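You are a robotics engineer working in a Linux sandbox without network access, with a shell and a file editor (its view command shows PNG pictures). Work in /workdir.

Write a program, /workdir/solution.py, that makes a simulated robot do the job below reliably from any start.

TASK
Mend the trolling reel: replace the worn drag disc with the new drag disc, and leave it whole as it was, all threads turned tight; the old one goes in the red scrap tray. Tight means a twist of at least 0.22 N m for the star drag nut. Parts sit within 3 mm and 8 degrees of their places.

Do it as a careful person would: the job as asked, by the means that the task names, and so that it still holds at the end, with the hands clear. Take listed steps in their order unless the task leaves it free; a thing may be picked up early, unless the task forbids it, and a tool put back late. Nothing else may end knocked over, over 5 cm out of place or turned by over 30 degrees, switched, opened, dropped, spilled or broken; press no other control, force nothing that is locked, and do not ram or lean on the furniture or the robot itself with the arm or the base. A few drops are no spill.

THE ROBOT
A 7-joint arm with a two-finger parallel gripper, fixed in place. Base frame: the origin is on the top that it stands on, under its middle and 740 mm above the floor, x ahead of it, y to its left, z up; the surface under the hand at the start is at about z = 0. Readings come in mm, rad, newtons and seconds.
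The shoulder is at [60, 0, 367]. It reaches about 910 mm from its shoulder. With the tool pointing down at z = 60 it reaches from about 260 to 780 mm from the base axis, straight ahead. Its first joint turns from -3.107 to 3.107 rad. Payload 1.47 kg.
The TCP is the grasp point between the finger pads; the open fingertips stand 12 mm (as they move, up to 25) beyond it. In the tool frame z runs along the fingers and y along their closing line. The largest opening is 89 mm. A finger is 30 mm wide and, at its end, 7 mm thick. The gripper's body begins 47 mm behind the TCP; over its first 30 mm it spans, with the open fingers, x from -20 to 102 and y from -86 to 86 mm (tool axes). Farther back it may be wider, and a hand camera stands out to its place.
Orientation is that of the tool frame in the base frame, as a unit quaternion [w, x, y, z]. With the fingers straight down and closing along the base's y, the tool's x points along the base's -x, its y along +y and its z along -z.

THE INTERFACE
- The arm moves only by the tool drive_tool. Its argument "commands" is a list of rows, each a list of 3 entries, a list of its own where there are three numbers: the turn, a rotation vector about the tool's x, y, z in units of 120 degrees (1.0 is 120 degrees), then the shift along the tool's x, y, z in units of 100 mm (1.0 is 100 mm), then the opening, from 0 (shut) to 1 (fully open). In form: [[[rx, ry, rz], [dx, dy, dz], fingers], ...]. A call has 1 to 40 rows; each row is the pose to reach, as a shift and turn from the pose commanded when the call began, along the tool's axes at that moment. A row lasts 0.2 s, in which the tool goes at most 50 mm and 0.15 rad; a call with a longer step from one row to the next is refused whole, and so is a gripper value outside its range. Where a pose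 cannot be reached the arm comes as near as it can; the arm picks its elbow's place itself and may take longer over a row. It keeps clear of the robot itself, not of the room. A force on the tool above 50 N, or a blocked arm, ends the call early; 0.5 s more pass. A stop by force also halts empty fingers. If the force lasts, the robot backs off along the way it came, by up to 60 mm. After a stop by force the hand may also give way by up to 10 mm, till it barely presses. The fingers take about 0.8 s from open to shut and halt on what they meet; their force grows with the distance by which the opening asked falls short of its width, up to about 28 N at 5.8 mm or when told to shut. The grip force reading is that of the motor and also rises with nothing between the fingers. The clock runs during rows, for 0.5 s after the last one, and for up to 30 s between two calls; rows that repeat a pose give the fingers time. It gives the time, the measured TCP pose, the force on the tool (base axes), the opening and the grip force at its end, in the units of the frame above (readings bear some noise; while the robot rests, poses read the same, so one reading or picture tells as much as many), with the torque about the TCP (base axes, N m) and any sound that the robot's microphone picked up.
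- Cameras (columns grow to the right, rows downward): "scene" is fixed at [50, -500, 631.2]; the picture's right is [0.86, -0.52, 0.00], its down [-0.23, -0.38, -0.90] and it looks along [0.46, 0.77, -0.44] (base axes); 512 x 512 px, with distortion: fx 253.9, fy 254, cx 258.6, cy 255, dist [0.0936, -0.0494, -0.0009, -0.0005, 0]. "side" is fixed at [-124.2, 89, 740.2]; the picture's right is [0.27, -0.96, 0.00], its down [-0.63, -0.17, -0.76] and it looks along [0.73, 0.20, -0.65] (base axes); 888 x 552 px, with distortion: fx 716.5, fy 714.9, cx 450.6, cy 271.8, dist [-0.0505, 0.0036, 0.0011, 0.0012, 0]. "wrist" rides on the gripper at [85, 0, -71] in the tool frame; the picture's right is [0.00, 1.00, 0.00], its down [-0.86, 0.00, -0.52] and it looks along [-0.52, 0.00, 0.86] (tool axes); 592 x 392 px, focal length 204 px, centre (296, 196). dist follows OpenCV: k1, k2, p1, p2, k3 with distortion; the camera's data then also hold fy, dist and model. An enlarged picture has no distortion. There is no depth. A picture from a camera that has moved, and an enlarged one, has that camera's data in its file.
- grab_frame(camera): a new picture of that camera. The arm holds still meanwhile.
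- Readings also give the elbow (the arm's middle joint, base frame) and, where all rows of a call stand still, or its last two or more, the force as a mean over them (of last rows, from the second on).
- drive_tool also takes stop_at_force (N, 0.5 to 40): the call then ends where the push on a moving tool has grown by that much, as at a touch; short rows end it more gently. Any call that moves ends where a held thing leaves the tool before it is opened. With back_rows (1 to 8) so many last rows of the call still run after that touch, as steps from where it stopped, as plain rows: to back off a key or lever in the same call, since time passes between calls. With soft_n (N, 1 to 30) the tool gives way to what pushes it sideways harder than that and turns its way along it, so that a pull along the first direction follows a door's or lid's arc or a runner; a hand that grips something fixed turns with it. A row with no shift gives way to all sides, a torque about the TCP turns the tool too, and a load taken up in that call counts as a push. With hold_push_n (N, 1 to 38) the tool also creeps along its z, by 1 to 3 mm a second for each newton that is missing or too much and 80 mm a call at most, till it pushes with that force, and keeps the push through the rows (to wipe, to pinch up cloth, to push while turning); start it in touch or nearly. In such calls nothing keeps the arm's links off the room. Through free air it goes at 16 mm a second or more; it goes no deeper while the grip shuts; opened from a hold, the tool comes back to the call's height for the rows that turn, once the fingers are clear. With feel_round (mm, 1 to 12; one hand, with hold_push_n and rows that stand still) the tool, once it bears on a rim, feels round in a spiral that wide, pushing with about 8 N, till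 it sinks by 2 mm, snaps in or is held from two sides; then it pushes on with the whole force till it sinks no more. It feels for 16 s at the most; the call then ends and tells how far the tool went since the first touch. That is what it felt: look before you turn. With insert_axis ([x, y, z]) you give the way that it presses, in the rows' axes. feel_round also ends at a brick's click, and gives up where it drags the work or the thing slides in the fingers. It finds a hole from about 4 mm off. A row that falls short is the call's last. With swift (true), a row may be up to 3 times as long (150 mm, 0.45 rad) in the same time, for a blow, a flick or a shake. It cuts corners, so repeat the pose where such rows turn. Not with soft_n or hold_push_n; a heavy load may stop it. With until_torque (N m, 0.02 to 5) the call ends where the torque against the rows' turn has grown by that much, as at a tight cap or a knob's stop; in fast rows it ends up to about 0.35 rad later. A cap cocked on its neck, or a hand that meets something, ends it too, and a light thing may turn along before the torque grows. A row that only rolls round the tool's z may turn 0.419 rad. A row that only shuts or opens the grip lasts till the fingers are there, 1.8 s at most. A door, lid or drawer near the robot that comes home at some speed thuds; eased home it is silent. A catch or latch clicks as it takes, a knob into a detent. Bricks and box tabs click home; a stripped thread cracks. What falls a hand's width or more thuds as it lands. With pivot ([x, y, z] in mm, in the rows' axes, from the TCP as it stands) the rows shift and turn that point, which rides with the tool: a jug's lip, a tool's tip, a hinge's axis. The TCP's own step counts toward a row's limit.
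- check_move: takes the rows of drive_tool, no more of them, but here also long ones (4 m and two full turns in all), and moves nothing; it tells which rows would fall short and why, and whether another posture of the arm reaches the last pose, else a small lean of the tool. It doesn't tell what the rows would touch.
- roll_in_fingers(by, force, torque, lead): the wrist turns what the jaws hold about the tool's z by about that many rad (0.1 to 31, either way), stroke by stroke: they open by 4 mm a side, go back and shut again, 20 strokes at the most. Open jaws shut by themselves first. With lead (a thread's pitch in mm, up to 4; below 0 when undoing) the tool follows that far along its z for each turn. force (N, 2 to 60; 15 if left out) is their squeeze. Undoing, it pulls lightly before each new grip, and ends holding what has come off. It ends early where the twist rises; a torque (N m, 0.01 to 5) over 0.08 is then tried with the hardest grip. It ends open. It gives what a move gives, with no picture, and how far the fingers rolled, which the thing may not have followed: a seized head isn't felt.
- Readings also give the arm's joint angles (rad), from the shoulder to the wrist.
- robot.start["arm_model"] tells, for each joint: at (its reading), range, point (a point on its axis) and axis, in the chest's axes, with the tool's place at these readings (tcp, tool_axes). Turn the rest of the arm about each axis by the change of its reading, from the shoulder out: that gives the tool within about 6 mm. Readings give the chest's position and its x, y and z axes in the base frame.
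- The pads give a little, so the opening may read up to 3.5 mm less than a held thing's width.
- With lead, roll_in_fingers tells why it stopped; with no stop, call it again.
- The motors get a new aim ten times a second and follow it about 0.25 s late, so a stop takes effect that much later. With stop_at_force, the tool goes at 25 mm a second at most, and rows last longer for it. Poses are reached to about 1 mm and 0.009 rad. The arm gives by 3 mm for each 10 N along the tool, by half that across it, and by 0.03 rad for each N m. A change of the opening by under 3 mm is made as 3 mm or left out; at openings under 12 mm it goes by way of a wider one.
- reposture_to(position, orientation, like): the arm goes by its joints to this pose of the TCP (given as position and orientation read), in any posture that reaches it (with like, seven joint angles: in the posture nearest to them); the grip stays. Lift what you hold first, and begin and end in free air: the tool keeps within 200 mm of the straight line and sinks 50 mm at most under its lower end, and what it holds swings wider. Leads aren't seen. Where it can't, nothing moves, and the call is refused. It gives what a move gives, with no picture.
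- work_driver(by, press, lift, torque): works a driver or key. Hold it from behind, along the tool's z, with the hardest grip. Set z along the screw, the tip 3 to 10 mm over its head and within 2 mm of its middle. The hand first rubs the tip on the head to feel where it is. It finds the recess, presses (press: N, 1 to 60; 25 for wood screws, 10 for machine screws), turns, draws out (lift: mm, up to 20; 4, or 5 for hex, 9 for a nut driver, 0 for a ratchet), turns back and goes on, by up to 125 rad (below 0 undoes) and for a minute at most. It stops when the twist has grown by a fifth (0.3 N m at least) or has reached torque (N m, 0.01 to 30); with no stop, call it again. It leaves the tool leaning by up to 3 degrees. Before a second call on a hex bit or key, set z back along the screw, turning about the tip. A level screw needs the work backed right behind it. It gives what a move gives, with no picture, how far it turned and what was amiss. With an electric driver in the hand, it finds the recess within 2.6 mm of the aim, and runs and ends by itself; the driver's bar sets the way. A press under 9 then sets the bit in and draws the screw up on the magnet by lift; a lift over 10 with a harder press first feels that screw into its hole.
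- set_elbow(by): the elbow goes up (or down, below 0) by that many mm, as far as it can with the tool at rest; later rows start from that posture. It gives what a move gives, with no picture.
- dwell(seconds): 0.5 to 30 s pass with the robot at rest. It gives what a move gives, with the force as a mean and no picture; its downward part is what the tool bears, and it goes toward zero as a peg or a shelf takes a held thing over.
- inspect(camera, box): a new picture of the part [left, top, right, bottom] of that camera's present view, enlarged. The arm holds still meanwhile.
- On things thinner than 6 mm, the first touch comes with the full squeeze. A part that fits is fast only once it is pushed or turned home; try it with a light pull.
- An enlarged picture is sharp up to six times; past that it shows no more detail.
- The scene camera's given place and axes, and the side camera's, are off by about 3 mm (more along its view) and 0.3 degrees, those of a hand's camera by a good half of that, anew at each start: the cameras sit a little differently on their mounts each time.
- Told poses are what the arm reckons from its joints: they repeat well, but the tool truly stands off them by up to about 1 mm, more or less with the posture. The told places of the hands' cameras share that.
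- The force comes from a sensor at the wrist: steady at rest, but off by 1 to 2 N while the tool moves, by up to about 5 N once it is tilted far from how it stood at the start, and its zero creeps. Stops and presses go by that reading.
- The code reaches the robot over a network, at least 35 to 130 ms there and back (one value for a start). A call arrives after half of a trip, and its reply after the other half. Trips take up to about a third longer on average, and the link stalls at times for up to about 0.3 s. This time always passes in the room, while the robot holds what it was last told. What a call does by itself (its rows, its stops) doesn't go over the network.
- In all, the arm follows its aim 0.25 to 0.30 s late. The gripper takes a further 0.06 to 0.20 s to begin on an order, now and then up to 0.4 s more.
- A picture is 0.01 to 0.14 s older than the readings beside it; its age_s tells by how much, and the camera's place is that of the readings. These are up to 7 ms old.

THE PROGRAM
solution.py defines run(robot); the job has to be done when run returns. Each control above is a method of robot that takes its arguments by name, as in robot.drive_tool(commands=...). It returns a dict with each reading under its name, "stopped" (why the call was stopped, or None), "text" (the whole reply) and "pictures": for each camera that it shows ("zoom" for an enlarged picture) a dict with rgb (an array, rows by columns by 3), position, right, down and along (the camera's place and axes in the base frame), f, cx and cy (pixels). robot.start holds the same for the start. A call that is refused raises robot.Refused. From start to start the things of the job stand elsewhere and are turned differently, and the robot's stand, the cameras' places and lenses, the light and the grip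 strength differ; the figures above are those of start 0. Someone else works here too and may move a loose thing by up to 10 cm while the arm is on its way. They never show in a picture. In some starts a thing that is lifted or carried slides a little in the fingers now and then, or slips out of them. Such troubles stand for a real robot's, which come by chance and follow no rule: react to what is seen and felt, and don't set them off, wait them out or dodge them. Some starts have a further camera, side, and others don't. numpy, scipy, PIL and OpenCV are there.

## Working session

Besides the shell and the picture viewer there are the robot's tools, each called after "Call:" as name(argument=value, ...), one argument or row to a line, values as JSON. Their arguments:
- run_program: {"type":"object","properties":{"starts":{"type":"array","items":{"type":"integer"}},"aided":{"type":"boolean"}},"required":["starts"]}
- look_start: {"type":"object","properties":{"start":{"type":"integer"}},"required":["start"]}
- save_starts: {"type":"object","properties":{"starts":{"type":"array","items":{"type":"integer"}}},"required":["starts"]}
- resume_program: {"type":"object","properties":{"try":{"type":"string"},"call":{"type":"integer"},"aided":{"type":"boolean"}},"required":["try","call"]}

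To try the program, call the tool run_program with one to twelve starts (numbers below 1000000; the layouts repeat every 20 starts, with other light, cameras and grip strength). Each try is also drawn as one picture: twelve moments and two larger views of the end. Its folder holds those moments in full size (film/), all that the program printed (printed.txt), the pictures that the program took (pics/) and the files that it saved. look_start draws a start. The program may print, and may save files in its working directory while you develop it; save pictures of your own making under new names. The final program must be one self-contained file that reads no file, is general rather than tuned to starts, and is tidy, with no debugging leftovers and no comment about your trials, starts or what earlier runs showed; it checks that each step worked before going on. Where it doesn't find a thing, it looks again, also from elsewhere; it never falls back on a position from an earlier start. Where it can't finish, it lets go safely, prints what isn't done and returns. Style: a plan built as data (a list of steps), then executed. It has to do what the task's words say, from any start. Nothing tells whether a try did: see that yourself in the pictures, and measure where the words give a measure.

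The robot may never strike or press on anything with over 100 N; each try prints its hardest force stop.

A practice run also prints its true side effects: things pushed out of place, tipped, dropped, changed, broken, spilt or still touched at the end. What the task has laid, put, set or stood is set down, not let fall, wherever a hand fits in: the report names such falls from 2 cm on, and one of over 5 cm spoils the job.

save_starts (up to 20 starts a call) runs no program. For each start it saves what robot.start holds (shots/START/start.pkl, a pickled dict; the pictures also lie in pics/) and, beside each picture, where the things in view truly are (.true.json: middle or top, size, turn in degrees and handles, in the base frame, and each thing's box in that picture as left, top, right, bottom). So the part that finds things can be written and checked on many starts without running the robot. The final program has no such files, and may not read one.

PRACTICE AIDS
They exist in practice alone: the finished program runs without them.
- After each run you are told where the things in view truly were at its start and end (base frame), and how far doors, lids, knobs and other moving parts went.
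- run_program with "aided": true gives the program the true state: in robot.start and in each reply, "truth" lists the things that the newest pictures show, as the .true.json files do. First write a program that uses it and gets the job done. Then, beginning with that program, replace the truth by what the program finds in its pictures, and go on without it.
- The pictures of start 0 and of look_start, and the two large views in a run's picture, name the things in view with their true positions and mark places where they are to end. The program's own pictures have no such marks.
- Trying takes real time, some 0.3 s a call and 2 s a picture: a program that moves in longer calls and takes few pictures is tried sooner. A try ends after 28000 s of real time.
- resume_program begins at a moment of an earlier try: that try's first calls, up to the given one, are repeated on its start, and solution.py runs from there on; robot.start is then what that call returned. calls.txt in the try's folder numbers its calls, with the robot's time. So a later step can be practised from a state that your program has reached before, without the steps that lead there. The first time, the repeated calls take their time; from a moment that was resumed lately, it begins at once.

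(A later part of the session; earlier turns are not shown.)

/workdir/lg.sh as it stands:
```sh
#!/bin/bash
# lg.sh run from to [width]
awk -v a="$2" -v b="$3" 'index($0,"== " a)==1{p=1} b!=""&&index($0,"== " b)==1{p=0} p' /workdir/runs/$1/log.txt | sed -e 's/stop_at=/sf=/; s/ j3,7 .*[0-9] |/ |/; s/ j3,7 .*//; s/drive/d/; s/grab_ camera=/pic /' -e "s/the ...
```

Call:
run_program(
  starts=[100,101,102,103,104,105,106,107,108,109,110,111],
  aided=true,
)

```text
start 100: the program ran to its end; ended at 564 s after 260 calls; force stops 0; side effects: reel worn was dropped, not set down; picture: runs/049_start100/film.png
truly, at the start (base frame, mm): new drag disc middle [502.0, 216.0, 17.0], turned -30.0 degrees; reel spool middle [380.0, 285.0, 63.0], turned 0.0 degrees; pressure ring middle [380.0, 285.0, 82.0], turned 0.0 degrees; spacer sleeve middle [380.0, 285.0, 93.0], turned 0.0 degrees; star drag nut middle [380.0, 285.0, 107.0], turned 0.0 degrees; spindle cap middle [380.0, 285.0, 127.0], turned 0.0 degrees; red scrap tray inside top [692.0, 269.0, 4.0], turned -23.0 degrees
truly, at the end (base frame, mm): new drag disc middle [496.0, 225.0, 17.0], turned -34.0 degrees; reel spool middle [604.0, 141.0, 23.0], turned 15.0 degrees; pressure ring middle [205.0, 326.0, 4.0], turned -53.0 degrees; spacer sleeve middle [500.0, 125.0, 7.0], turned 16.0 degrees; star drag nut middle [347.0, 100.0, 7.0], turned 79.0 degrees; spindle cap middle [427.0, 117.0, 8.0], turned 17.0 degrees; worn drag disc middle [506.0, 288.0, 3.0], turned 25.0 degrees; red scrap tray inside top [692.0, 269.0, 4.0], turned -23.0 degrees; leaflet middle [480.0, 503.0, 133.0], turned -16.0 degrees; peg stand middle [496.0, 225.0, 12.0], turned -32.0 degrees; red scrap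 tray middle [692.0, 269.0, 11.0], turned -23.0 degrees
take off the pressure ring: the pressure ring slipped out of the fingers
take off the spool: the reel spool slipped out of the fingers
take off the spool: the reel spool slipped out of the fingers
put the worn disc in the tray: the worn drag disc slipped out of the fingers
put the worn disc in the tray: the fingers shut on 0 mm, not on the worn drag disc
put the worn disc in the tray: the fingers shut on 0 mm, not on the worn drag disc
put the worn disc in the tray: the fingers shut on 0 mm, not on the worn drag disc
put the worn disc in the tray: the fingers shut on 0 mm, not on the worn drag disc
put the worn disc in the tray: the fingers shut on 0 mm, not on the worn drag disc
put the worn disc in the tray: the fingers shut on 0 mm, not on the worn drag disc
put the worn disc in the tray: the fingers shut on 0 mm, not on the worn drag disc
put the worn disc in the tray: the fingers shut on 0 mm, not on the worn drag disc
Not done: put the worn disc in the tray; fit the new disc; fit the spool; turn the spool as it was; fit the pressure ring; fit the sleeve; screw the nut tight; push on the cap; move the hand clear

start 101: the program ran to its end; ended at 695 s after 356 calls; force stops 0; side effects: none; picture: runs/049_start101/film.png
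truly, at the start (base frame, mm): new drag disc middle [536.0, 239.0, 17.0], turned 3.0 degrees; reel spool middle [330.0, 285.0, 63.0], turned 0.0 degrees; pressure ring middle [330.0, 285.0, 82.0], turned 0.0 degrees; spacer sleeve middle [330.0, 285.0, 93.0], turned 0.0 degrees; star drag nut middle [330.0, 285.0, 107.0], turned 0.0 degrees; spindle cap middle [330.0, 285.0, 127.0], turned 0.0 degrees; red scrap tray inside top [667.0, 361.0, 4.0], turned -3.0 degrees; peg stand middle [536.0, 239.0, 12.0], turned 3.0 degrees; leaflet middle [352.0, 506.0, 133.0], turned 1.0 degrees
truly, at the end (base frame, mm): new drag disc middle [330.0, 285.0, 37.0], turned -20.0 degrees; reel spool middle [330.0, 285.0, 63.0], turned 0.0 degrees; pressure ring middle [331.0, 285.0, 82.0], turned -45.0 degrees; spacer sleeve middle [330.0, 285.0, 93.0], turned 0.0 degrees; star drag nut middle [330.0, 285.0, 107.0], turned 54.0 degrees; spindle cap middle [330.0, 285.0, 127.0], turned -111.0 degrees; worn drag disc middle [668.0, 365.0, 7.0], turned 127.0 degrees; red scrap tray inside top [667.0, 361.0, 4.0], turned -3.0 degrees; leaflet middle [352.0, 506.0, 133.0], turned 1.0 degrees; peg stand middle [536.0, 239.0, 12.0], turned 3.0 degrees
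take off the cap: the spindle cap slipped out of the fingers
take off the cap: the fingers shut on 8 mm, not on the spindle cap
take off the nut: the star drag nut slipped out of the fingers
fit the pressure ring: the pressure ring slipped out of the fingers
The reel is mended.

start 102: the program ran to its end; ended at 646 s after 352 calls; force stops 0; side effects: none; picture: runs/049_start102/film.png
truly, at the start (base frame, mm): new drag disc middle [274.0, -542.0, 17.0], turned -85.0 degrees; reel spool middle [285.0, -330.0, 63.0], turned -90.0 degrees; pressure ring middle [285.0, -330.0, 82.0], turned -90.0 degrees; spacer sleeve middle [285.0, -330.0, 93.0], turned -90.0 degrees; star drag nut middle [285.0, -330.0, 107.0], turned -90.0 degrees; spindle cap middle [285.0, -330.0, 127.0], turned -90.0 degrees; red scrap tray inside top [214.0, -694.0, 4.0], turned -76.0 degrees; peg stand middle [274.0, -542.0, 12.0], turned -85.0 degrees; red scrap tray middle [214.0, -694.0, 11.0], turned -76.0 degrees
truly, at the end (base frame, mm): new drag disc middle [285.0, -330.0, 37.0], turned -41.0 degrees; reel spool middle [285.0, -330.0, 63.0], turned -90.0 degrees; pressure ring middle [285.0, -331.0, 82.0], turned -90.0 degrees; spacer sleeve middle [285.0, -330.0, 93.0], turned -65.0 degrees; star drag nut middle [285.0, -330.0, 107.0], turned -39.0 degrees; spindle cap middle [285.0, -330.0, 127.0], turned -90.0 degrees; worn drag disc middle [213.0, -695.0, 7.0], turned -127.0 degrees; red scrap tray inside top [214.0, -694.0, 4.0], turned -76.0 degrees; leaflet middle [507.0, -312.0, 133.0], turned -79.0 degrees; peg stand middle [274.0, -542.0, 12.0], turned -85.0 degrees
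fit the new disc: the new drag disc slipped out of the fingers
fit the new disc: the fingers shut on 32 mm, not on the new drag disc
fit the sleeve: the fingers shut on 0 mm, not on the spacer sleeve
The reel is mended.

start 103: the program ran to its end; ended at 1081 s after 454 calls; force stops 1, the hardest at 83 N; side effects: none; picture: runs/049_start103/film.png
truly, at the start (base frame, mm): new drag disc middle [230.0, -495.0, 17.0], turned -106.0 degrees; reel spool middle [285.0, -330.0, 63.0], turned -90.0 degrees; pressure ring middle [285.0, -330.0, 82.0], turned -90.0 degrees; spacer sleeve middle [285.0, -330.0, 93.0], turned -90.0 degrees; star drag nut middle [285.0, -330.0, 107.0], turned -90.0 degrees; spindle cap middle [285.0, -330.0, 127.0], turned -90.0 degrees; red scrap tray inside top [267.0, -670.0, 4.0], turned -69.0 degrees; leaflet middle [543.0, -305.0, 133.0], turned -93.0 degrees
truly, at the end (base frame, mm): new drag disc middle [285.0, -330.0, 37.0], turned 179.0 degrees; reel spool middle [285.0, -330.0, 63.0], turned -92.0 degrees; pressure ring middle [285.0, -330.0, 82.0], turned -91.0 degrees; spacer sleeve middle [206.0, -79.0, 9.0], turned -81.0 degrees; star drag nut middle [102.0, -363.0, 7.0], turned -22.0 degrees; spindle cap middle [142.0, -427.0, 8.0], turned -79.0 degrees; worn drag disc middle [265.0, -670.0, 7.0], turned -154.0 degrees; red scrap tray inside top [267.0, -670.0, 4.0], turned -69.0 degrees; peg stand middle [230.0, -495.0, 12.0], turned -106.0 degrees; red scrap tray middle [267.0, -670.0, 11.0], turned -69.0 degrees; leaflet middle [543.0, -305.0, 133.0], turned -93.0 degrees
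fit the sleeve: the spacer sleeve slipped out of the fingers
fit the sleeve: the fingers shut on 10 mm, not on the spacer sleeve
fit the sleeve: the spacer sleeve is not to be seen
fit the sleeve: the fingers shut on 10 mm, not on the spacer sleeve
fit the sleeve: the spacer sleeve is not to be seen
fit the sleeve: the spacer sleeve is not to be seen
fit the sleeve: the spacer sleeve is not to be seen
fit the sleeve: the spacer sleeve is not to be seen
fit the sleeve: the spacer sleeve is not to be seen
Not done: fit the sleeve; screw the nut tight; push on the cap; move the hand clear

start 104: the program ran to its end; ended at 489 s after 228 calls; force stops 0; side effects: reel cap on the floor; picture: runs/049_start104/film.png
truly, at the start (base frame, mm): new drag disc middle [511.0, 120.0, 17.0], turned -12.0 degrees; reel spool middle [330.0, 185.0, 63.0], turned 0.0 degrees; pressure ring middle [330.0, 185.0, 82.0], turned 0.0 degrees; spacer sleeve middle [330.0, 185.0, 93.0], turned 0.0 degrees; star drag nut middle [330.0, 185.0, 107.0], turned 0.0 degrees; spindle cap middle [330.0, 185.0, 127.0], turned 0.0 degrees; red scrap tray inside top [663.0, 278.0, 4.0], turned 15.0 degrees; leaflet middle [365.0, 473.0, 133.0], turned -1.0 degrees
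truly, at the end (base frame, mm): new drag disc middle [511.0, 120.0, 17.0], turned -12.0 degrees; reel spool middle [330.0, 185.0, 63.0], turned 0.0 degrees; pressure ring middle [330.0, 185.0, 82.0], turned 0.0 degrees; spacer sleeve middle [330.0, 185.0, 93.0], turned 0.0 degrees; star drag nut middle [330.0, 185.0, 107.0], turned 0.0 degrees; spindle cap middle [-37.0, -517.0, -732.0], turned 122.0 degrees; red scrap tray inside top [663.0, 278.0, 4.0], turned 15.0 degrees; peg stand middle [511.0, 120.0, 12.0], turned -12.0 degrees
take off the cap: the spindle cap slipped out of the fingers
take off the cap: the spindle cap is not to be seen
take off the cap: the spindle cap is not to be seen
take off the cap: the spindle cap is not to be seen
take off the cap: the spindle cap is not to be seen
take off the cap: the spindle cap is not to be seen
take off the cap: the spindle cap is not to be seen
take off the cap: the spindle cap is not to be seen
take off the cap: the spindle cap is not to be seen
Not done: take off the cap; take off the nut; take off the sleeve; take off the pressure ring; take off the spool; take off the worn disc; put the worn disc in the tray; fit the new disc; fit the spool; turn the spool as it was; fit the pressure ring; fit the sleeve; screw the nut tight; push on the cap; move the hand clear

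start 105: the program ran to its end; ended at 709 s after 346 calls; force stops 0; side effects: none; picture: runs/049_start105/film.png
truly, at the start (base frame, mm): new drag disc middle [558.0, 307.0, 17.0], turned -8.0 degrees; reel spool middle [380.0, 285.0, 63.0], turned 0.0 degrees; pressure ring middle [380.0, 285.0, 82.0], turned 0.0 degrees; spacer sleeve middle [380.0, 285.0, 93.0], turned 0.0 degrees; star drag nut middle [380.0, 285.0, 107.0], turned 0.0 degrees; spindle cap middle [380.0, 285.0, 127.0], turned 0.0 degrees; red scrap tray inside top [561.0, 131.0, 4.0], turned 27.0 degrees; red scrap tray middle [561.0, 131.0, 11.0], turned 27.0 degrees
truly, at the end (base frame, mm): new drag disc middle [380.0, 285.0, 37.0], turned 2.0 degrees; reel spool middle [380.0, 285.0, 63.0], turned -1.0 degrees; pressure ring middle [381.0, 285.0, 82.0], turned 1.0 degrees; spacer sleeve middle [380.0, 285.0, 93.0], turned 0.0 degrees; star drag nut middle [380.0, 285.0, 107.0], turned 52.0 degrees; spindle cap middle [380.0, 285.0, 127.0], turned 0.0 degrees; worn drag disc middle [563.0, 128.0, 7.0], turned -19.0 degrees; red scrap tray inside top [561.0, 131.0, 4.0], turned 27.0 degrees; leaflet middle [447.0, 506.0, 133.0], turned -7.0 degrees; peg stand middle [558.0, 307.0, 12.0], turned -8.0 degrees; red scrap tray middle [561.0, 131.0, 11.0], turned 27.0 degrees
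fit the spool: the reel spool slipped out of the fingers
fit the spool: the fingers shut on 0 mm, not on the reel spool
fit the pressure ring: the pressure ring slipped out of the fingers
The reel is mended.

start 106: the program ran to its end; ended at 827 s after 415 calls; force stops 0; side effects: none; picture: runs/049_start106/film.png
truly, at the start (base frame, mm): new drag disc middle [184.0, 627.0, 17.0], turned 58.0 degrees; reel spool middle [102.0, 506.0, 63.0], turned 45.0 degrees; pressure ring middle [102.0, 506.0, 82.0], turned 45.0 degrees; spacer sleeve middle [102.0, 506.0, 93.0], turned 45.0 degrees; star drag nut middle [102.0, 506.0, 107.0], turned 45.0 degrees; spindle cap middle [102.0, 506.0, 127.0], turned 45.0 degrees; red scrap tray inside top [344.0, 558.0, 4.0], turned 38.0 degrees; leaflet middle [-112.0, 633.0, 133.0], turned 56.0 degrees
truly, at the end (base frame, mm): new drag disc middle [103.0, 506.0, 37.0], turned 124.0 degrees; reel spool middle [103.0, 506.0, 63.0], turned 44.0 degrees; pressure ring middle [103.0, 506.0, 82.0], turned 13.0 degrees; spacer sleeve middle [102.0, 506.0, 93.0], turned 45.0 degrees; star drag nut middle [102.0, 506.0, 107.0], turned 31.0 degrees; spindle cap middle [102.0, 506.0, 127.0], turned 31.0 degrees; worn drag disc middle [342.0, 560.0, 7.0], turned 132.0 degrees; red scrap tray inside top [344.0, 558.0, 4.0], turned 38.0 degrees; leaflet middle [-112.0, 633.0, 133.0], turned 56.0 degrees; peg stand middle [184.0, 627.0, 12.0], turned 58.0 degrees; red scrap tray middle [344.0, 558.0, 11.0], turned 38.0 degrees
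take off the nut: the star drag nut slipped out of the fingers
take off the nut: the fingers shut on 8 mm, not on the star drag nut
take off the pressure ring: the pressure ring slipped out of the fingers
fit the spool: the fingers shut on 0 mm, not on the reel spool
fit the pressure ring: the pressure ring slipped out of the fingers
screw the nut tight: the nut slid past its thread, so it is upside down
The reel is mended.

start 107: the program ran to its end; ended at 715 s after 360 calls; force stops 0; side effects: none; picture: runs/049_start107/film.png
truly, at the start (base frame, mm): new drag disc middle [502.0, 336.0, 17.0], turned -18.0 degrees; reel spool middle [330.0, 285.0, 63.0], turned 0.0 degrees; pressure ring middle [330.0, 285.0, 82.0], turned 0.0 degrees; spacer sleeve middle [330.0, 285.0, 93.0], turned 0.0 degrees; star drag nut middle [330.0, 285.0, 107.0], turned 0.0 degrees; spindle cap middle [330.0, 285.0, 127.0], turned 0.0 degrees; red scrap tray inside top [695.0, 226.0, 4.0], turned 14.0 degrees; leaflet middle [263.0, 551.0, 133.0], turned 6.0 degrees
truly, at the end (base frame, mm): new drag disc middle [330.0, 285.0, 37.0], turned 52.0 degrees; reel spool middle [330.0, 285.0, 63.0], turned 0.0 degrees; pressure ring middle [330.0, 285.0, 82.0], turned 0.0 degrees; spacer sleeve middle [330.0, 285.0, 93.0], turned 0.0 degrees; star drag nut middle [330.0, 285.0, 107.0], turned 44.0 degrees; spindle cap middle [330.0, 285.0, 127.0], turned -36.0 degrees; worn drag disc middle [695.0, 224.0, 7.0], turned 28.0 degrees; red scrap tray inside top [695.0, 226.0, 4.0], turned 14.0 degrees; leaflet middle [263.0, 551.0, 133.0], turned 6.0 degrees; peg stand middle [502.0, 336.0, 12.0], turned -18.0 degrees
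put the worn disc in the tray: the worn drag disc slipped out of the fingers
fit the spool: the reel spool slipped out of the fingers
push on the cap: the fingers shut on 0 mm, not on the spindle cap
The reel is mended.

start 108: the program ran to its end; ended at 840 s after 418 calls; force stops 0; side effects: none; picture: runs/049_start108/film.png
truly, at the start (base frame, mm): new drag disc middle [499.0, 121.0, 17.0], turned 32.0 degrees; reel spool middle [330.0, 185.0, 63.0], turned 0.0 degrees; pressure ring middle [330.0, 185.0, 82.0], turned 0.0 degrees; spacer sleeve middle [330.0, 185.0, 93.0], turned 0.0 degrees; star drag nut middle [330.0, 185.0, 107.0], turned 0.0 degrees; spindle cap middle [330.0, 185.0, 127.0], turned 0.0 degrees; red scrap tray inside top [674.0, 105.0, 4.0], turned 8.0 degrees; peg stand middle [499.0, 121.0, 12.0], turned 32.0 degrees; leaflet middle [405.0, 458.0, 133.0], turned 2.0 degrees
truly, at the end (base frame, mm): new drag disc middle [330.0, 185.0, 37.0], turned -124.0 degrees; reel spool middle [330.0, 185.0, 63.0], turned 0.0 degrees; pressure ring middle [330.0, 185.0, 82.0], turned 38.0 degrees; spacer sleeve middle [330.0, 184.0, 93.0], turned -84.0 degrees; star drag nut middle [330.0, 185.0, 107.0], turned 38.0 degrees; spindle cap middle [330.0, 185.0, 127.0], turned -19.0 degrees; worn drag disc middle [674.0, 109.0, 7.0], turned 78.0 degrees; red scrap tray inside top [674.0, 105.0, 4.0], turned 8.0 degrees; peg stand middle [498.0, 121.0, 12.0], turned 32.0 degrees; leaflet middle [405.0, 458.0, 133.0], turned 2.0 degrees
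take off the pressure ring: the pressure ring slipped out of the fingers
fit the new disc: the new drag disc slipped out of the fingers
fit the sleeve: the spacer sleeve slipped out of the fingers
fit the sleeve: the fingers shut on 10 mm, not on the spacer sleeve
screw the nut tight: the star drag nut slipped out of the fingers
The reel is mended.

start 109: the program ran to its end; ended at 1287 s after 500 calls; force stops 2, the hardest at 74 N; side effects: none; picture: runs/049_start109/film.png
truly, at the start (base frame, mm): new drag disc middle [499.0, 171.0, 17.0], turned 12.0 degrees; reel spool middle [330.0, 235.0, 63.0], turned 0.0 degrees; pressure ring middle [330.0, 235.0, 82.0], turned 0.0 degrees; spacer sleeve middle [330.0, 235.0, 93.0], turned 0.0 degrees; star drag nut middle [330.0, 235.0, 107.0], turned 0.0 degrees; spindle cap middle [330.0, 235.0, 127.0], turned 0.0 degrees; red scrap tray inside top [705.0, 286.0, 4.0], turned 9.0 degrees; leaflet middle [459.0, 490.0, 133.0], turned -5.0 degrees
truly, at the end (base frame, mm): new drag disc middle [330.0, 235.0, 37.0], turned 9.0 degrees; reel spool middle [330.0, 235.0, 63.0], turned 0.0 degrees; pressure ring middle [330.0, 235.0, 82.0], turned 74.0 degrees; spacer sleeve middle [330.0, 235.0, 93.0], turned 20.0 degrees; star drag nut middle [133.0, 62.0, 7.0], turned -177.0 degrees; spindle cap middle [374.0, -20.0, 8.0], turned -61.0 degrees; worn drag disc middle [705.0, 289.0, 7.0], turned 86.0 degrees; red scrap tray inside top [705.0, 286.0, 4.0], turned 9.0 degrees; peg stand middle [499.0, 172.0, 12.0], turned 11.0 degrees; leaflet middle [462.0, 490.0, 133.0], turned -5.0 degrees
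take off the pressure ring: the pressure ring slipped out of the fingers
take off the spool: the reel spool slipped out of the fingers
fit the new disc: the new drag disc slipped out of the fingers
fit the new disc: the fingers shut on 31 mm, not on the new drag disc
fit the spool: the reel spool slipped out of the fingers
fit the pressure ring: the pressure ring slipped out of the fingers
fit the pressure ring: the pressure ring slipped out of the fingers
screw the nut tight: the star drag nut slipped out of the fingers
screw the nut tight: the fingers shut on 8 mm, not on the star drag nut
screw the nut tight: the arm was stopped: stopped in row 16: the force on the tool changed by as much as was asked; the commanded pose now lies on the row's line, as far along as the tool got
screw the nut tight: the arm was stopped: stopped in row 4: the force on the tool changed by as much as was asked; the commanded pose now lies on the row's line, as far along as the tool got
screw the nut tight: the arm was stopped: stopped in row 9: the force on the tool passed its limit at 63 N (the readings are from after the stop); the commanded pose is now the measured one
screw the nut tight: the arm was stopped: stopped in row 15: the force on the tool changed by as much as was asked; the commanded pose now lies on the row's line, as far along as the tool got
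screw the nut tight: the arm was stopped: stopped in row 7: the force on the tool changed by as much as was asked; the commanded pose now lies on the row's line, as far along as the tool got
screw the nut tight: the arm was stopped: stopped in row 8: the force on the tool passed its limit at 74 N (the readings are from after the stop); the commanded pose is now the measured one
screw the nut tight: the arm was stopped: stopped in row 17: the force on the tool changed by as much as was asked; the commanded pose now lies on the row's line, as far along as the tool got
Not done: screw the nut tight; push on the cap; move the hand clear

start 110: the program ran to its end; ended at 915 s after 475 calls; force stops 0; side effects: none; picture: runs/049_start110/film.png
truly, at the start (base frame, mm): new drag disc middle [312.0, 344.0, 17.0], turned -107.0 degrees; reel spool middle [285.0, 570.0, 63.0], turned -90.0 degrees; pressure ring middle [285.0, 570.0, 82.0], turned -90.0 degrees; spacer sleeve middle [285.0, 570.0, 93.0], turned -90.0 degrees; star drag nut middle [285.0, 570.0, 107.0], turned -90.0 degrees; spindle cap middle [285.0, 570.0, 127.0], turned -90.0 degrees; red scrap tray inside top [403.0, 227.0, 4.0], turned -94.0 degrees; peg stand middle [312.0, 344.0, 12.0], turned -107.0 degrees; leaflet middle [574.0, 540.0, 133.0], turned -89.0 degrees; red scrap tray middle [403.0, 227.0, 11.0], turned -94.0 degrees
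truly, at the end (base frame, mm): new drag disc middle [285.0, 570.0, 37.0], turned -5.0 degrees; reel spool middle [285.0, 570.0, 63.0], turned -106.0 degrees; pressure ring middle [286.0, 570.0, 82.0], turned -78.0 degrees; spacer sleeve middle [285.0, 570.0, 93.0], turned -110.0 degrees; star drag nut middle [285.0, 570.0, 107.0], turned -48.0 degrees; spindle cap middle [285.0, 570.0, 127.0], turned -9.0 degrees; worn drag disc middle [408.0, 227.0, 7.0], turned 107.0 degrees; red scrap tray inside top [403.0, 227.0, 4.0], turned -94.0 degrees; leaflet middle [574.0, 540.0, 133.0], turned -89.0 degrees; peg stand middle [312.0, 344.0, 12.0], turned -107.0 degrees
take off the nut: the star drag nut slipped out of the fingers
fit the pressure ring: the pressure ring slipped out of the fingers
fit the pressure ring: the fingers shut on 10 mm, not on the pressure ring
screw the nut tight: the nut slid past its thread, so it is upside down
screw the nut tight: the star drag nut slipped out of the fingers
screw the nut tight: the nut slid past its thread, so it is upside down
push on the cap: the spindle cap slipped out of the fingers
The reel is mended.

start 111: the program ran to its end; ended at 778 s after 391 calls; force stops 0; side effects: none; picture: runs/049_start111/film.png
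truly, at the start (base frame, mm): new drag disc middle [496.0, 332.0, 17.0], turned -27.0 degrees; reel spool middle [330.0, 285.0, 63.0], turned 0.0 degrees; pressure ring middle [330.0, 285.0, 82.0], turned 0.0 degrees; spacer sleeve middle [330.0, 285.0, 93.0], turned 0.0 degrees; star drag nut middle [330.0, 285.0, 107.0], turned 0.0 degrees; spindle cap middle [330.0, 285.0, 127.0], turned 0.0 degrees; red scrap tray inside top [665.0, 301.0, 4.0], turned 3.0 degrees; leaflet middle [348.0, 523.0, 133.0], turned -9.0 degrees
truly, at the end (base frame, mm): new drag disc middle [330.0, 285.0, 37.0], turned -2.0 degrees; reel spool middle [330.0, 285.0, 63.0], turned -1.0 degrees; pressure ring middle [330.0, 285.0, 82.0], turned -1.0 degrees; spacer sleeve middle [330.0, 285.0, 93.0], turned 115.0 degrees; star drag nut middle [330.0, 285.0, 107.0], turned 38.0 degrees; spindle cap middle [330.0, 285.0, 127.0], turned 0.0 degrees; worn drag disc middle [664.0, 304.0, 7.0], turned 122.0 degrees; red scrap tray inside top [665.0, 301.0, 4.0], turned 3.0 degrees; leaflet middle [348.0, 523.0, 133.0], turned -9.0 degrees; peg stand middle [497.0, 333.0, 12.0], turned -27.0 degrees; red scrap tray middle [665.0, 301.0, 11.0], turned 3.0 degrees
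fit the new disc: the new drag disc slipped out of the fingers
fit the spool: the fingers shut on 0 mm, not on the reel spool
fit the sleeve: the spacer sleeve slipped out of the fingers
fit the sleeve: the fingers shut on 10 mm, not on the spacer sleeve
The reel is mended.
```

```bash
cd /workdir && grep -n -B6 -A6 "passed its limit" runs/049_start103/log.txt | sed -e 's/ j3,7 .*[0-9] |/ |/; s/ j3,7 .*//' | cut -c1-220; echo; ./lg.sh 049_start103 "fit the sleeve" "" 170 | grep -v "^ *[0-9]* pic" | sed -n 1,70p
```

```text
209- 173 drive14  t347 p[285.0,-329.5,165.8] F[0.4,0.0,-0.3] Tz-0.01 w30.5
210- 174 drive24 stop_at=4 t350 p[284.5,-329.3,108.5] F[-0.4,0.0,-0.6] Tz-0.01 w30.5 | stopped in row 14: the force on the tool changed by as much as was asked; the commanded pose now lies on the row's line,as far along 
211- 175 drive1  t351 p[284.6,-329.3,108.9] F[-1.2,1.3,-1.2] Tz-0.02 w30.5
212- 176 drive3 hold_pu=6 feel_ro=4 t369 p[284.9,-329.5,102.9] F[-9.1,6.1,8.7] Tz0.01 w30.5 | the tool went since the first touch: [0.1,0.0,-0.7]
213- 177 drive1 stop_at=10 t370 p[284.9,-329.5,102.9] F[-6.7,5.4,3.3] Tz-0.03 w30.5
214- 178 drive7 stop_at=4 t371 p[284.8,-329.5,102.9] F[-0.6,0.3,0.1] Tz-0.01 w30.5 | stopped in row 3: the force on the tool changed by as much as was asked; the commanded pose now lies on the row's line,as far along as 
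215: 179 drive1  t372 p[284.6,-330.6,104.2] F[-1.5,-0.4,3.6] Tz-0.02 w30.5 | stops so far: 1,the hardest at 83 N / stopped in row 1: the force on the tool passed its limit at 83 N (the readings are from after the stop); 
216- 180 drive1  t373 p[285.2,-329.3,103.0] F[0.2,-0.2,-0.3] Tz-0.01 w44.8 | stops so far: 1,the hardest at 83 N
217- 181 drive3  t374 p[284.9,-329.7,164.6] F[0.4,-0.4,-0.2] Tz-0.01 w44.8 | stops so far: 1,the hardest at 83 N
218-== fit the sleeve
219- 182 drive7  t376 p[333.6,-96.2,165.4] F[0.1,0.0,0.2] Tz-0.01 w88.8 | stops so far: 1,the hardest at 83 N
220- 183 grab_ camera=wrist | new  [285,-330,37] y179 t0; spool [285,-330,63] y-92 t0; ring [285,-330,82] y-91 t0; sleeve [294,-154,7] y-20 t0; nut [102,-363,7] y-22 t0; cap [142,-427,8] y-79 t0; spool [540,230,27] y-90 
221-   SPOT spacer sleeve 2.04 (array([ 294., -154.]), 0.0, 0)

== fit the sleeve
 182 d7  t376 p[333.6,-96.2,165.4] F[0.1,0.0,0.2] Tz-0.01 w88.8 | stops so far: 1,the hardest at 83 N
   SPOT spacer sleeve 2.04 (array([ 294., -154.]), 0.0, 0)
   FOUND spacer sleeve [ 294.  -153.7] foot 0.0 turn 0 posture 0
   HEADING -33 (bearing -33) [ 0.   0.  20.3]
 184 d18  t381 p[294.0,-154.1,55.1] F[0.5,0.1,-0.3] Tz0.00 w34.0 | stops so far: 1,the hardest at 83 N
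 185 d9 sf=4 t383 p[294.0,-153.9,27.8] F[0.3,-0.2,0.5] Tz-0.01 w34.0 | stops so far: 1,the hardest at 83 N
 186 d1  t384 p[294.0,-153.9,27.7] F[0.3,-0.3,0.4] Tz-0.01 w19.2 | stops so far: 1,the hardest at 83 N
 187 d3 sf=10 t386 p[294.2,-153.4,42.7] F[0.7,0.2,-0.3] Tz-0.02 w19.2 | stops so far: 1,the hardest at 83 N
 188 d16  t389 p[287.5,-272.3,173.0] F[0.2,-0.4,0.3] Tz-0.01 w0.0 | heard: thud / stops so far: 1,the hardest at 83 N / stop 11: the held thing left the tool; [meas]
 189 d1  t389 p[287.4,-272.4,173.0] F[0.0,-0.4,0.2] Tz-0.01 w0.0 | stops so far: 1,the hardest at 83 N
!! TROUBLE the spacer sleeve slipped out of the fingers
 191 d1  t391 p[287.4,-272.4,173.0] F[0.1,-0.2,-0.1] Tz-0.01 w14.0 | stops so far: 1,the hardest at 83 N
 192 d4  t392 p[285.0,-329.5,165.4] F[0.5,-0.4,-0.4] Tz-0.01 w34.0 | stops so far: 1,the hardest at 83 N
 193 d14 sf=4 t395 p[284.7,-329.5,112.9] F[0.1,-0.2,-0.3] Tz0.00 w34.0 | stops so far: 1,the hardest at 83 N
 194 d1  t397 p[284.3,-329.8,113.2] F[-1.3,0.1,0.9] Tz0.01 w10.0 | stops so far: 1,the hardest at 83 N
!! TROUBLE the fingers shut on 10 mm, not on the spacer sleeve
 196 d1  t398 p[284.7,-329.7,113.2] F[0.4,-0.4,-0.2] Tz-0.01 w23.5 | stops so far: 1,the hardest at 83 N
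 197 d11 sf=15 t401 p[284.4,-329.7,164.5] F[0.4,-0.1,-0.3] Tz-0.01 w23.5 | stops so far: 1,the hardest at 83 N
 198 d6  t402 p[245.7,-272.0,164.8] F[-0.1,-0.5,0.3] Tz-0.01 w88.3 | stops so far: 1,the hardest at 83 N
   SPOT spacer sleeve 0.15 (array([ 296., -325.]), 66, 0)
 200 d7  t405 p[284.8,-329.7,270.3] F[-0.3,-0.1,0.5] Tz-0.01 w88.3 | stops so far: 1,the hardest at 83 N
   SPOT spacer sleeve 1.13 (array([ 273., -260.]), 0.0, 0)
 202 d10  t408 p[203.2,-267.3,164.1] F[0.2,-0.7,0.6] Tz-0.01 w88.3 | stops so far: 1,the hardest at 83 N
   SPOT spacer sleeve 0.38 (array([ 286., -287.]), 66, 0)
 204 d14  t412 p[284.8,-330.0,270.3] F[0.0,0.0,-0.4] Tz-0.01 w88.3 | stops so far: 1,the hardest at 83 N
   SPOT spacer sleeve 0.75 (array([ 273., -400.]), 0.0, 0)
 206 d35  t420 p[285.2,-329.3,269.6] F[0.1,-0.3,-0.3] Tz-0.01 w88.3 | stops so far: 1,the hardest at 83 N
   SPOT spacer sleeve 1.21 (array([ 287., -290.]), 66, 0)
 208 d19  t426 p[280.3,-282.1,165.1] F[0.3,-0.1,-0.3] Tz0.00 w88.3 | stops so far: 1,the hardest at 83 N
   SPOT spacer sleeve 0.89 (array([ 270., -269.]), 18.0, 0)
 210 d10  t429 p[283.8,-329.4,380.1] F[0.1,-0.4,-0.3] Tz-0.01 w88.3 | stops so far: 1,the hardest at 83 N
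   SPOT spacer sleeve 1.15 (array([ 279., -268.]), 0.0, 0)
 212 d9  t433 p[300.5,-201.2,164.3] F[0.3,-0.2,0.0] Tz-0.01 w88.3 | stops so far: 1,the hardest at 83 N
   SPOT spacer sleeve 0.55 (array([ 284., -289.]), 66, 0)
 214 d33  t441 p[284.8,-329.7,379.7] F[0.1,-0.1,-0.2] Tz-0.01 w88.3 | stops so far: 1,the hardest at 83 N
   SPOT spacer sleeve 0.92 (array([ 275., -392.]), 0.0, 0)
 216 d19  t447 p[241.3,-330.8,165.2] F[0.7,-0.5,0.1] Tz0.00 w88.3 | stops so far: 1,the hardest at 83 N
   SPOT spacer sleeve 0.70 (array([ 285., -414.]), 18.0, 0)
 218 d24  t453 p[284.4,-329.3,380.1] F[0.3,-0.5,-0.2] Tz-0.01 w88.3 | stops so far: 1,the hardest at 83 N
   SPOT spacer sleeve 1.05 (array([ 287., -290.]), 66, 0)
 220 d19  t460 p[280.8,-282.2,165.3] F[0.3,-0.2,-0.3] Tz0.00 w88.3 | stops so far: 1,the hardest at 83 N
   SPOT spacer sleeve 0.88 (array([ 271., -269.]), 18.0, 0)
 222 d14  t463 p[485.3,-329.4,380.3] F[0.0,-0.2,-0.2] Tz-0.02 w88.3 | stops so far: 1,the hardest at 83 N
   SPOT spacer sleeve 0.80 (array([ 293., -414.]), 0.0, 0)
 224 d9 sf=8 t479 p[258.1,-352.4,165.3] F[0.3,-0.3,0.1] Tz-0.01 w88.3 | stops so far: 1,the hardest at 83 N
   SPOT spacer sleeve 0.74 (array([ 287., -417.]), 18.0, 0)
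 226 d14  t483 p[346.7,-138.8,380.2] F[0.5,-0.3,0.1] Tz-0.01 w88.3 | stops so far: 1,the hardest at 83 N
   SPOT spacer sleeve 0.93 (array([ 295., -238.]), 18.0, 0)
 228 d12  t489 p[310.2,-169.7,164.7] F[0.1,0.1,-0.1] Tz0.00 w88.3 | stops so far: 1,the hardest at 83 N
   SPOT spacer sleeve 0.56 (array([ 286., -243.]), 18.0, 0)
 230 d14  t493 p[145.1,-287.0,379.7] F[0.4,-0.3,-0.2] Tz0.00 w88.3 | stops so far: 1,the hardest at 83 N
   SPOT spacer sleeve 1.11 (array([ 303., -278.]), 18.0, 0)
 232 d8  t498 p[296.7,-270.0,164.8] F[0.1,-0.2,-0.3] Tz0.00 w88.3 | stops so far: 1,the hardest at 83 N
   SPOT spacer sleeve 0.47 (array([ 292., -252.]), 18.0, 0)
 234 d15  t502 p[123.1,-447.2,380.5] F[0.9,-0.1,-0.2] Tz-0.01 w88.3 | stops so far: 1,the hardest at 83 N
   SPOT spacer sleeve 0.91 (array([ 315., -244.]), 0.0, 0)
 236 d11  t509 p[293.5,-176.4,165.1] F[0.7,-0.5,0.1] Tz-0.01 w88.3 | stops so far: 1,the hardest at 83 N
   SPOT spacer sleeve 0.76 (array([ 289., -244.]), 18.0, 0)
 238 d17  t513 p[347.4,-519.7,379.7] F[0.4,-0.6,-0.2] Tz0.00 w88.3 | stops so far: 1,the hardest at 83 N
   SPOT spacer sleeve 0.60 (array([ 283., -370.]), 66, 0)
!! TROUBLE the spacer sleeve is not to be seen
 241 d9  t520 p[285.2,-329.5,165.6] F[0.0,-0.3,0.2] Tz-0.01 w34.0 | stops so far: 1,the hardest at 83 N
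 242 d14 sf=4 t523 p[285.3,-329.8,113.2] F[0.5,0.0,0.4] Tz0.00 w34.0 | stops so far: 1,the hardest at 83 N
 243 d1  t524 p[284.6,-329.9,113.1] F[-2.8,0.5,2.0] Tz-0.12 w10.0 | stops so far: 1,the hardest at 83 N
!! TROUBLE the fingers shut on 10 mm, not on the spacer sleeve
 245 d1  t526 p[285.7,-329.6,113.1] F[0.1,-0.3,-0.1] Tz-0.01 w23.5 | stops so far: 1,the hardest at 83 N
 246 d11 sf=15 t528 p[285.3,-329.3,164.9] F[0.3,-0.2,-0.1] Tz0.00 w23.5 | stops so far: 1,the hardest at 83 N
 247 d6  t530 p[246.0,-271.8,165.0] F[0.1,-1.0,0.2] Tz0.00 w88.8 | stops so far: 1,the hardest at 83 N
   SPOT spacer sleeve 0.16 (array([ 296., -325.]), 66, 0)
```

```bash
cd /workdir && ./lg.sh 049_start109 "screw the nut" "" 190 | grep -v "^ *[0-9]* pic" | sed -n 1,75p
```

```text
== screw the nut tight
 336 d16  t681 p[375.5,-17.7,164.4] F[0.2,1.3,0.3] Tz0.00 w88.9
   SPOT star drag nut 0.07 (array([334.,  41.]), 0.0, 0)
 338 d18  t685 p[362.4,51.4,270.0] F[-0.1,0.8,0.4] Tz0.01 w88.9
   SPOT star drag nut 2.73 (array([318.,  29.]), 0.0, 0)
 340 d15  t689 p[312.4,98.9,164.9] F[0.4,0.6,0.5] Tz0.00 w88.9
   SPOT star drag nut 3.41 (array([316.,  27.]), 0.0, 0)
   FOUND star drag nut [315.8  27.3] foot 0.0 turn 16 posture 0
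   HEADING 16 (bearing 6) [-7.   0.  18.5]
 342 d20  t694 p[323.2,29.1,53.2] F[-0.1,1.3,0.4] Tz-0.01 w55.6
 343 d9 sf=4 t696 p[322.7,29.6,25.8] F[0.2,1.0,0.3] Tz0.00 w55.6
 344 d1  t698 p[322.4,29.7,25.7] F[-0.1,1.2,0.4] Tz0.00 w42.0
 345 d3 sf=10 t699 p[322.1,29.7,40.5] F[0.1,0.9,-0.1] Tz0.00 w42.0
   HEADING 10 (bearing 10) [-7.   0.  18.5]
 346 d12  t702 p[368.3,53.6,55.0] F[-0.1,1.1,0.0] Tz0.00 w42.0
 347 d24 sf=3 t706 p[368.3,53.0,24.1] F[-0.1,1.5,0.6] Tz0.01 w42.0 | stop 14: force; [line]
 348 d1  t706 p[368.3,53.0,24.1] F[-0.2,1.3,0.5] Tz0.00 w42.0
 349 d1  t708 p[368.3,53.0,24.1] F[-0.1,1.5,0.2] Tz0.00 w55.6
 350 d5  t709 p[368.4,52.5,165.1] F[-0.2,1.1,0.3] Tz0.00 w55.6
 351 d14  t713 p[376.0,-17.1,165.0] F[0.0,1.3,0.0] Tz0.00 w88.9
   SPOT star drag nut 3.01 (array([362.,  52.]), 0.0, 0)
   FOUND star drag nut [361.7  52.1] foot 0.0 turn 10 posture 0
   HEADING 10 (bearing 10) [ 0.   0.  18.5]
 353 d18  t717 p[361.8,52.0,53.4] F[0.3,1.3,0.2] Tz0.00 w55.6
 354 d9 sf=4 t720 p[361.4,52.3,25.8] F[0.1,1.2,-0.1] Tz0.00 w55.6
 355 d1  t721 p[361.4,52.4,26.0] F[-0.6,1.0,3.5] Tz-0.01 w42.0
 356 d4 sf=10 t723 p[361.0,52.5,40.5] F[0.1,1.3,0.0] Tz-0.01 w42.0
   DROP star drag nut at [343. 162. 170.] spindle [330. 235.]
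 357 d8  t726 p[342.4,161.2,169.7] F[-0.1,1.0,0.0] Tz-0.01 w53.9 | heard: thud
 358 d1  t728 p[342.6,161.6,170.3] F[0.0,0.9,0.1] Tz-0.01 w0.0
 359 d1  t729 p[342.6,161.6,170.3] F[0.1,0.8,0.0] Tz-0.01 w0.0
!! TROUBLE the star drag nut slipped out of the fingers
 361 d1  t730 p[342.6,161.6,170.2] F[0.1,0.7,0.0] Tz-0.01 w14.0
   HEADING 70 (bearing 41) [ 0.   0.  18.5]
 362 d11  t733 p[329.9,236.2,165.7] F[0.2,1.1,0.2] Tz-0.01 w56.3
 363 d10 sf=4 t735 p[330.1,236.1,132.7] F[0.3,0.9,0.2] Tz0.00 w56.3
 364 d1  t737 p[330.4,235.8,132.5] F[1.7,0.5,0.2] Tz0.01 w7.7
!! TROUBLE the fingers shut on 8 mm, not on the star drag nut
 366 d1  t738 p[329.6,236.2,132.6] F[0.2,1.0,0.6] Tz-0.01 w21.3
 367 d7 sf=15 t740 p[329.5,236.4,165.0] F[0.1,1.3,0.2] Tz0.01 w21.3
 368 d9  t742 p[261.4,221.0,164.3] F[0.2,1.2,0.3] Tz-0.01 w88.5
   SPOT star drag nut 0.16 (array([325., 250.]), 66, 1)
 370 d9  t746 p[330.1,236.2,270.1] F[0.3,1.1,-0.1] Tz-0.01 w88.5
   SPOT star drag nut 0.76 (array([328., 307.]), 0.0, 1)
 372 d18  t751 p[330.1,236.1,270.1] F[-0.1,1.2,0.0] Tz0.00 w88.5
   SPOT star drag nut 0.70 (array([332., 309.]), 0.0, 1)
 374 d35  t760 p[330.0,236.2,269.9] F[0.0,1.2,0.3] Tz0.00 w88.5
   SPOT star drag nut 0.69 (array([330., 311.]), 0.0, 1)
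 376 d22  t767 p[329.9,235.7,379.8] F[0.1,1.4,0.1] Tz0.00 w88.5
   SPOT star drag nut 0.95 (array([328., 307.]), 0.0, 1)
 378 d7  t772 p[281.5,255.2,165.4] F[0.1,1.3,0.2] Tz-0.01 w88.5
   SPOT star drag nut 0.40 (array([334., 298.]), 18.0, 1)
 380 d24  t778 p[329.8,235.3,380.0] F[0.0,1.5,0.3] Tz0.00 w88.5
   SPOT star drag nut 0.88 (array([332., 307.]), 0.0, 1)
 382 d21 sf=8 t790 p[322.4,303.7,165.2] F[-0.2,1.2,-0.1] Tz-0.01 w88.5
   SPOT star drag nut 0.49 (array([326., 308.]), 0.0, 1)
 384 d22  t796 p[329.5,235.2,380.5] F[0.1,1.4,-0.1] Tz0.00 w88.5
   SPOT star drag nut 1.27 (array([330., 309.]), 0.0, 1)
 386 d19  t804 p[284.2,256.7,164.9] F[-0.1,1.1,-0.2] Tz0.00 w88.5
   SPOT star drag nut 0.44 (array([334., 298.]), 18.0, 1)
 388 d15  t808 p[530.0,235.8,379.9] F[-0.3,0.9,0.0] Tz-0.01 w88.5
   SPOT star drag nut 1.54 (array([322., 309.]), 0.0, 1)
 390 d10  t814 p[276.5,256.6,165.3] F[0.1,0.8,0.0] Tz-0.01 w88.5
   SPOT star drag nut 0.38 (array([335., 297.]), 18.0, 1)
 392 d14  t818 p[391.3,425.9,379.6] F[0.2,1.5,0.2] Tz0.00 w88.5
   SPOT star drag nut 0.99 (array([212., 529.]), 0.0, 1)
 394 d24 sf=8 t839 p[221.5,526.8,165.2] F[0.0,1.2,0.1] Tz-0.01 w88.5
   SPOT star drag nut 0.12 (array([193., 537.]), 0.0, 1)
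 396 d21 sf=8 t857 p[168.5,352.5,379.8] F[0.0,1.3,0.0] Tz-0.01 w88.5
   SPOT star drag nut 0.96 (array([274., 257.]), 18.0, 1)
 398 d13  t864 p[204.4,266.4,165.0] F[-0.1,1.2,0.2] Tz-0.01 w88.5
   SPOT star drag nut 0.25 (array([275., 248.]), 18.0, 1)
 400 d16  t869 p[262.8,221.0,379.3] F[0.1,1.4,0.4] Tz0.00 w88.5
   SPOT star drag nut 0.84 (array([330., 307.]), 0.0, 1)
 402 d7  t877 p[284.2,254.6,164.6] F[0.0,1.0,0.2] Tz-0.01 w88.5
```

```bash
cd /workdir && grep -l "passed its limit" runs/*/log.txt | wc -l; ls runs | wc -l; for f in $(grep -l "passed its limit" runs/0[2-9]*/log.txt); do grep -n "passed its limit" $f | grep -v TROUBLE | head -3 | while IFS= read -r l; do n=${l%%:*}; step=$(head -n $n $f | grep "^==" | tail -1); echo "$(echo $f | cut -d/ -f2) $step | $(echo "$l" | sed -e 's/ j3,7 .*stopped in/ stopped in/; s/the force on the tool passed its limit at//; s/(the read.*//' | cut -d: -f2- | cut -c1-130)"; done; done
```

```text
8
200
023_start21 == fit the new disc |  256 drive32 stop_at=4 t539 p[336.3,277.8,80.8] F[-0.1,0.4,-0.2] Tz-0.01 w60.7 stopped in row 19:  50 N 
023_start23 == fit the new disc |  297 drive32 stop_at=4 t605 p[277.3,-327.7,81.0] F[-0.2,-1.0,1.0] Tz-0.04 w60.5 stopped in row 20:  50 N 
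023_start23 == fit the new disc |  327 drive32 stop_at=4 t662 p[277.6,-330.2,81.0] F[-0.3,-1.0,0.5] Tz-0.04 w60.8 stopped in row 20:  50 N 
023_start24 == fit the new disc |  213 drive32 stop_at=4 t450 p[325.6,179.3,81.9] F[-0.5,-0.1,0.6] Tz0.01 w60.5 stopped in row 20:  53 N 
023_start24 == fit the new disc |  258 drive32 stop_at=4 t540 p[323.8,181.1,81.9] F[-0.3,0.0,0.0] Tz0.02 w60.7 stopped in row 20:  50 N 
024_start44 == push on the cap |  274 drive3 hold_pu=38 t546 p[331.9,185.3,158.8] F[-1.6,-1.2,5.0] Tz0.01 w0.0 stopped in row 3:  52 N 
024_start44 == push on the cap |  275 drive3 hold_pu=38 t547 p[332.7,186.2,158.9] F[-1.6,-1.3,5.1] Tz0.01 w0.0 stopped in row 3:  52 N 
041_start181 == fit the spool |  167 drive24 stop_at=3 t357 p[331.2,-11.1,51.0] F[0.5,0.1,-1.4] Tz0.00 w36.0 stopped in row 15:  50 N 
044_start194 == fit the new disc |  162 drive19  t710 p[729.3,-119.4,242.4] F[-2.7,-2.4,3.5] Tz0.10 w88.0 stopped in row 14:  77 N 
049_start103 == fit the pressure ring |  179 drive1  t372 p[284.6,-330.6,104.2] F[-1.5,-0.4,3.6] Tz-0.02 w30.5 stopped in row 1:  83 N 
049_start109 == screw the nut tight |  410 drive15  t920 p[172.3,544.6,481.6] F[0.2,0.7,0.4] Tz0.00 w88.5 stopped in row 9:  63 N 
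049_start109 == screw the nut tight |  456 drive13  t1108 p[219.6,546.1,534.5] F[1.9,0.8,-0.2] Tz-0.02 w88.5 stopped in row 8:  74 N 
```

```bash
cd /workdir && ./lg.sh 049_start109 "screw the nut" "" 190 | grep -v "^ *[0-9]* pic" | sed -n 76,140p | grep -v SPOT | sed 's/stops so far[^/]*//'
```

```text
 404 d14  t881 p[391.6,44.6,380.5] F[0.0,1.1,0.0] Tz0.00 w88.5
 406 d18 sf=8 t912 p[150.1,542.5,185.8] F[0.5,1.0,-0.2] Tz0.00 w88.5 | stop 16: force; [line]
!! TROUBLE the arm was stopped: stop 16: force; [line]
 408 d16 sf=8 t918 p[149.8,542.9,322.5] F[-0.4,-7.5,4.5] Tz-0.05 w88.5 | stop 4: force; [line]
!! TROUBLE the arm was stopped: stop 4: force; [line]
 410 d15  t920 p[172.3,544.6,481.6] F[0.2,0.7,0.4] Tz0.00 w88.5 | / stop 9: the force on the tool passed its limit at 63 N (the readings are from after th
!! TROUBLE the arm was stopped: stop 9: the force on the tool passed its limit at 63 N (the readings are from after the stop); [meas]
 412 d12  t924 p[326.5,232.5,382.1] F[0.0,1.2,0.0] Tz0.00 w88.5 | 
 413 repos  t925 p[326.6,232.7,382.0] F[-0.2,1.0,0.0] Tz0.00 w88.5 | 
 414 d7  t927 p[260.4,220.4,165.4] F[0.4,1.2,-0.2] Tz-0.01 w88.5 | 
 416 d10  t930 p[329.6,235.4,269.7] F[0.1,1.1,0.1] Tz-0.01 w88.5 | 
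 418 d18  t935 p[329.7,235.4,269.4] F[0.0,1.0,-0.4] Tz-0.01 w88.5 | 
 420 d35  t944 p[329.7,235.3,269.7] F[0.1,1.1,-0.2] Tz-0.01 w88.5 | 
 422 d22  t952 p[329.8,235.6,379.9] F[0.0,1.2,-0.5] Tz0.00 w88.5 | 
 424 d7  t956 p[281.5,255.3,165.3] F[0.3,1.2,-0.2] Tz-0.01 w88.5 | 
 426 d24  t962 p[330.2,235.7,380.0] F[0.0,0.9,-0.3] Tz-0.01 w88.5 | 
 428 d21 sf=8 t975 p[322.4,304.2,164.9] F[0.7,1.2,-0.6] Tz-0.01 w88.5 | 
 430 d22  t981 p[329.7,235.6,380.0] F[0.4,1.1,-0.4] Tz-0.02 w88.5 | 
 432 d19  t988 p[284.4,256.6,165.2] F[0.6,0.9,0.2] Tz0.00 w88.5 | 
 434 d15  t993 p[530.4,233.9,380.2] F[0.2,1.1,0.2] Tz-0.02 w88.5 | 
 436 d10  t999 p[278.3,256.9,165.1] F[0.5,1.0,-0.1] Tz-0.01 w88.5 | 
 438 d14  t1003 p[392.1,425.6,380.1] F[0.2,0.9,0.1] Tz-0.02 w88.5 | 
 440 d24 sf=8 t1024 p[223.9,527.0,165.1] F[0.2,0.8,-0.1] Tz-0.01 w88.5 | 
 442 d21 sf=8 t1042 p[168.2,353.2,380.0] F[0.4,1.2,-0.4] Tz-0.01 w88.5 | 
 444 d9  t1048 p[296.6,188.3,164.5] F[0.3,1.2,-0.3] Tz-0.01 w88.5 | 
 446 d17  t1053 p[262.8,221.1,380.2] F[0.1,1.3,-0.3] Tz-0.01 w88.5 | 
 448 d7  t1062 p[282.0,254.5,164.6] F[0.2,1.0,-0.1] Tz0.00 w88.5 | 
 450 d14  t1066 p[391.4,44.3,380.1] F[0.4,1.2,0.0] Tz0.00 w88.5 | 
 452 d17 sf=8 t1096 p[175.9,542.0,184.3] F[0.3,1.1,-1.1] Tz-0.01 w88.5 | / stop 15: force; [line]
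!! TROUBLE the arm was stopped: stop 15: force; [line]
 454 d16 sf=8 t1106 p[181.8,542.9,380.1] F[0.1,0.2,-0.1] Tz-0.03 w88.5 | / stop 7: force; [line]
!! TROUBLE the arm was stopped: stop 7: force; [line]
 456 d13  t1108 p[219.6,546.1,534.5] F[1.9,0.8,-0.2] Tz-0.02 w88.5 | out of reach,approached as far as the arm can: row 8 (row 8: the arm is stretched; short by 31.0 mm and 0.07 rad) / stops
!! TROUBLE the arm was stopped: stop 8: the force on the tool passed its limit at 74 N (the readings are from after the stop); [meas]
 458 d11  t1111 p[326.8,231.5,383.4] F[0.3,1.1,-0.6] Tz-0.01 w88.5 | 
 459 d7  t1113 p[261.7,219.8,165.6] F[0.1,1.0,-0.2] Tz-0.01 w88.5 | 
 461 d10  t1116 p[331.2,235.8,269.9] F[-0.2,0.9,-0.2] Tz-0.01 w88.5 | 
 463 d18  t1121 p[330.6,234.9,269.9] F[0.0,0.9,-0.1] Tz0.00 w88.5 | 
 465 d35  t1130 p[330.5,235.3,270.3] F[-0.1,1.0,-0.3] Tz-0.01 w88.5 | 
 467 d22  t1137 p[330.2,235.4,380.3] F[-0.1,1.1,-0.3] Tz0.00 w88.5 | 
```

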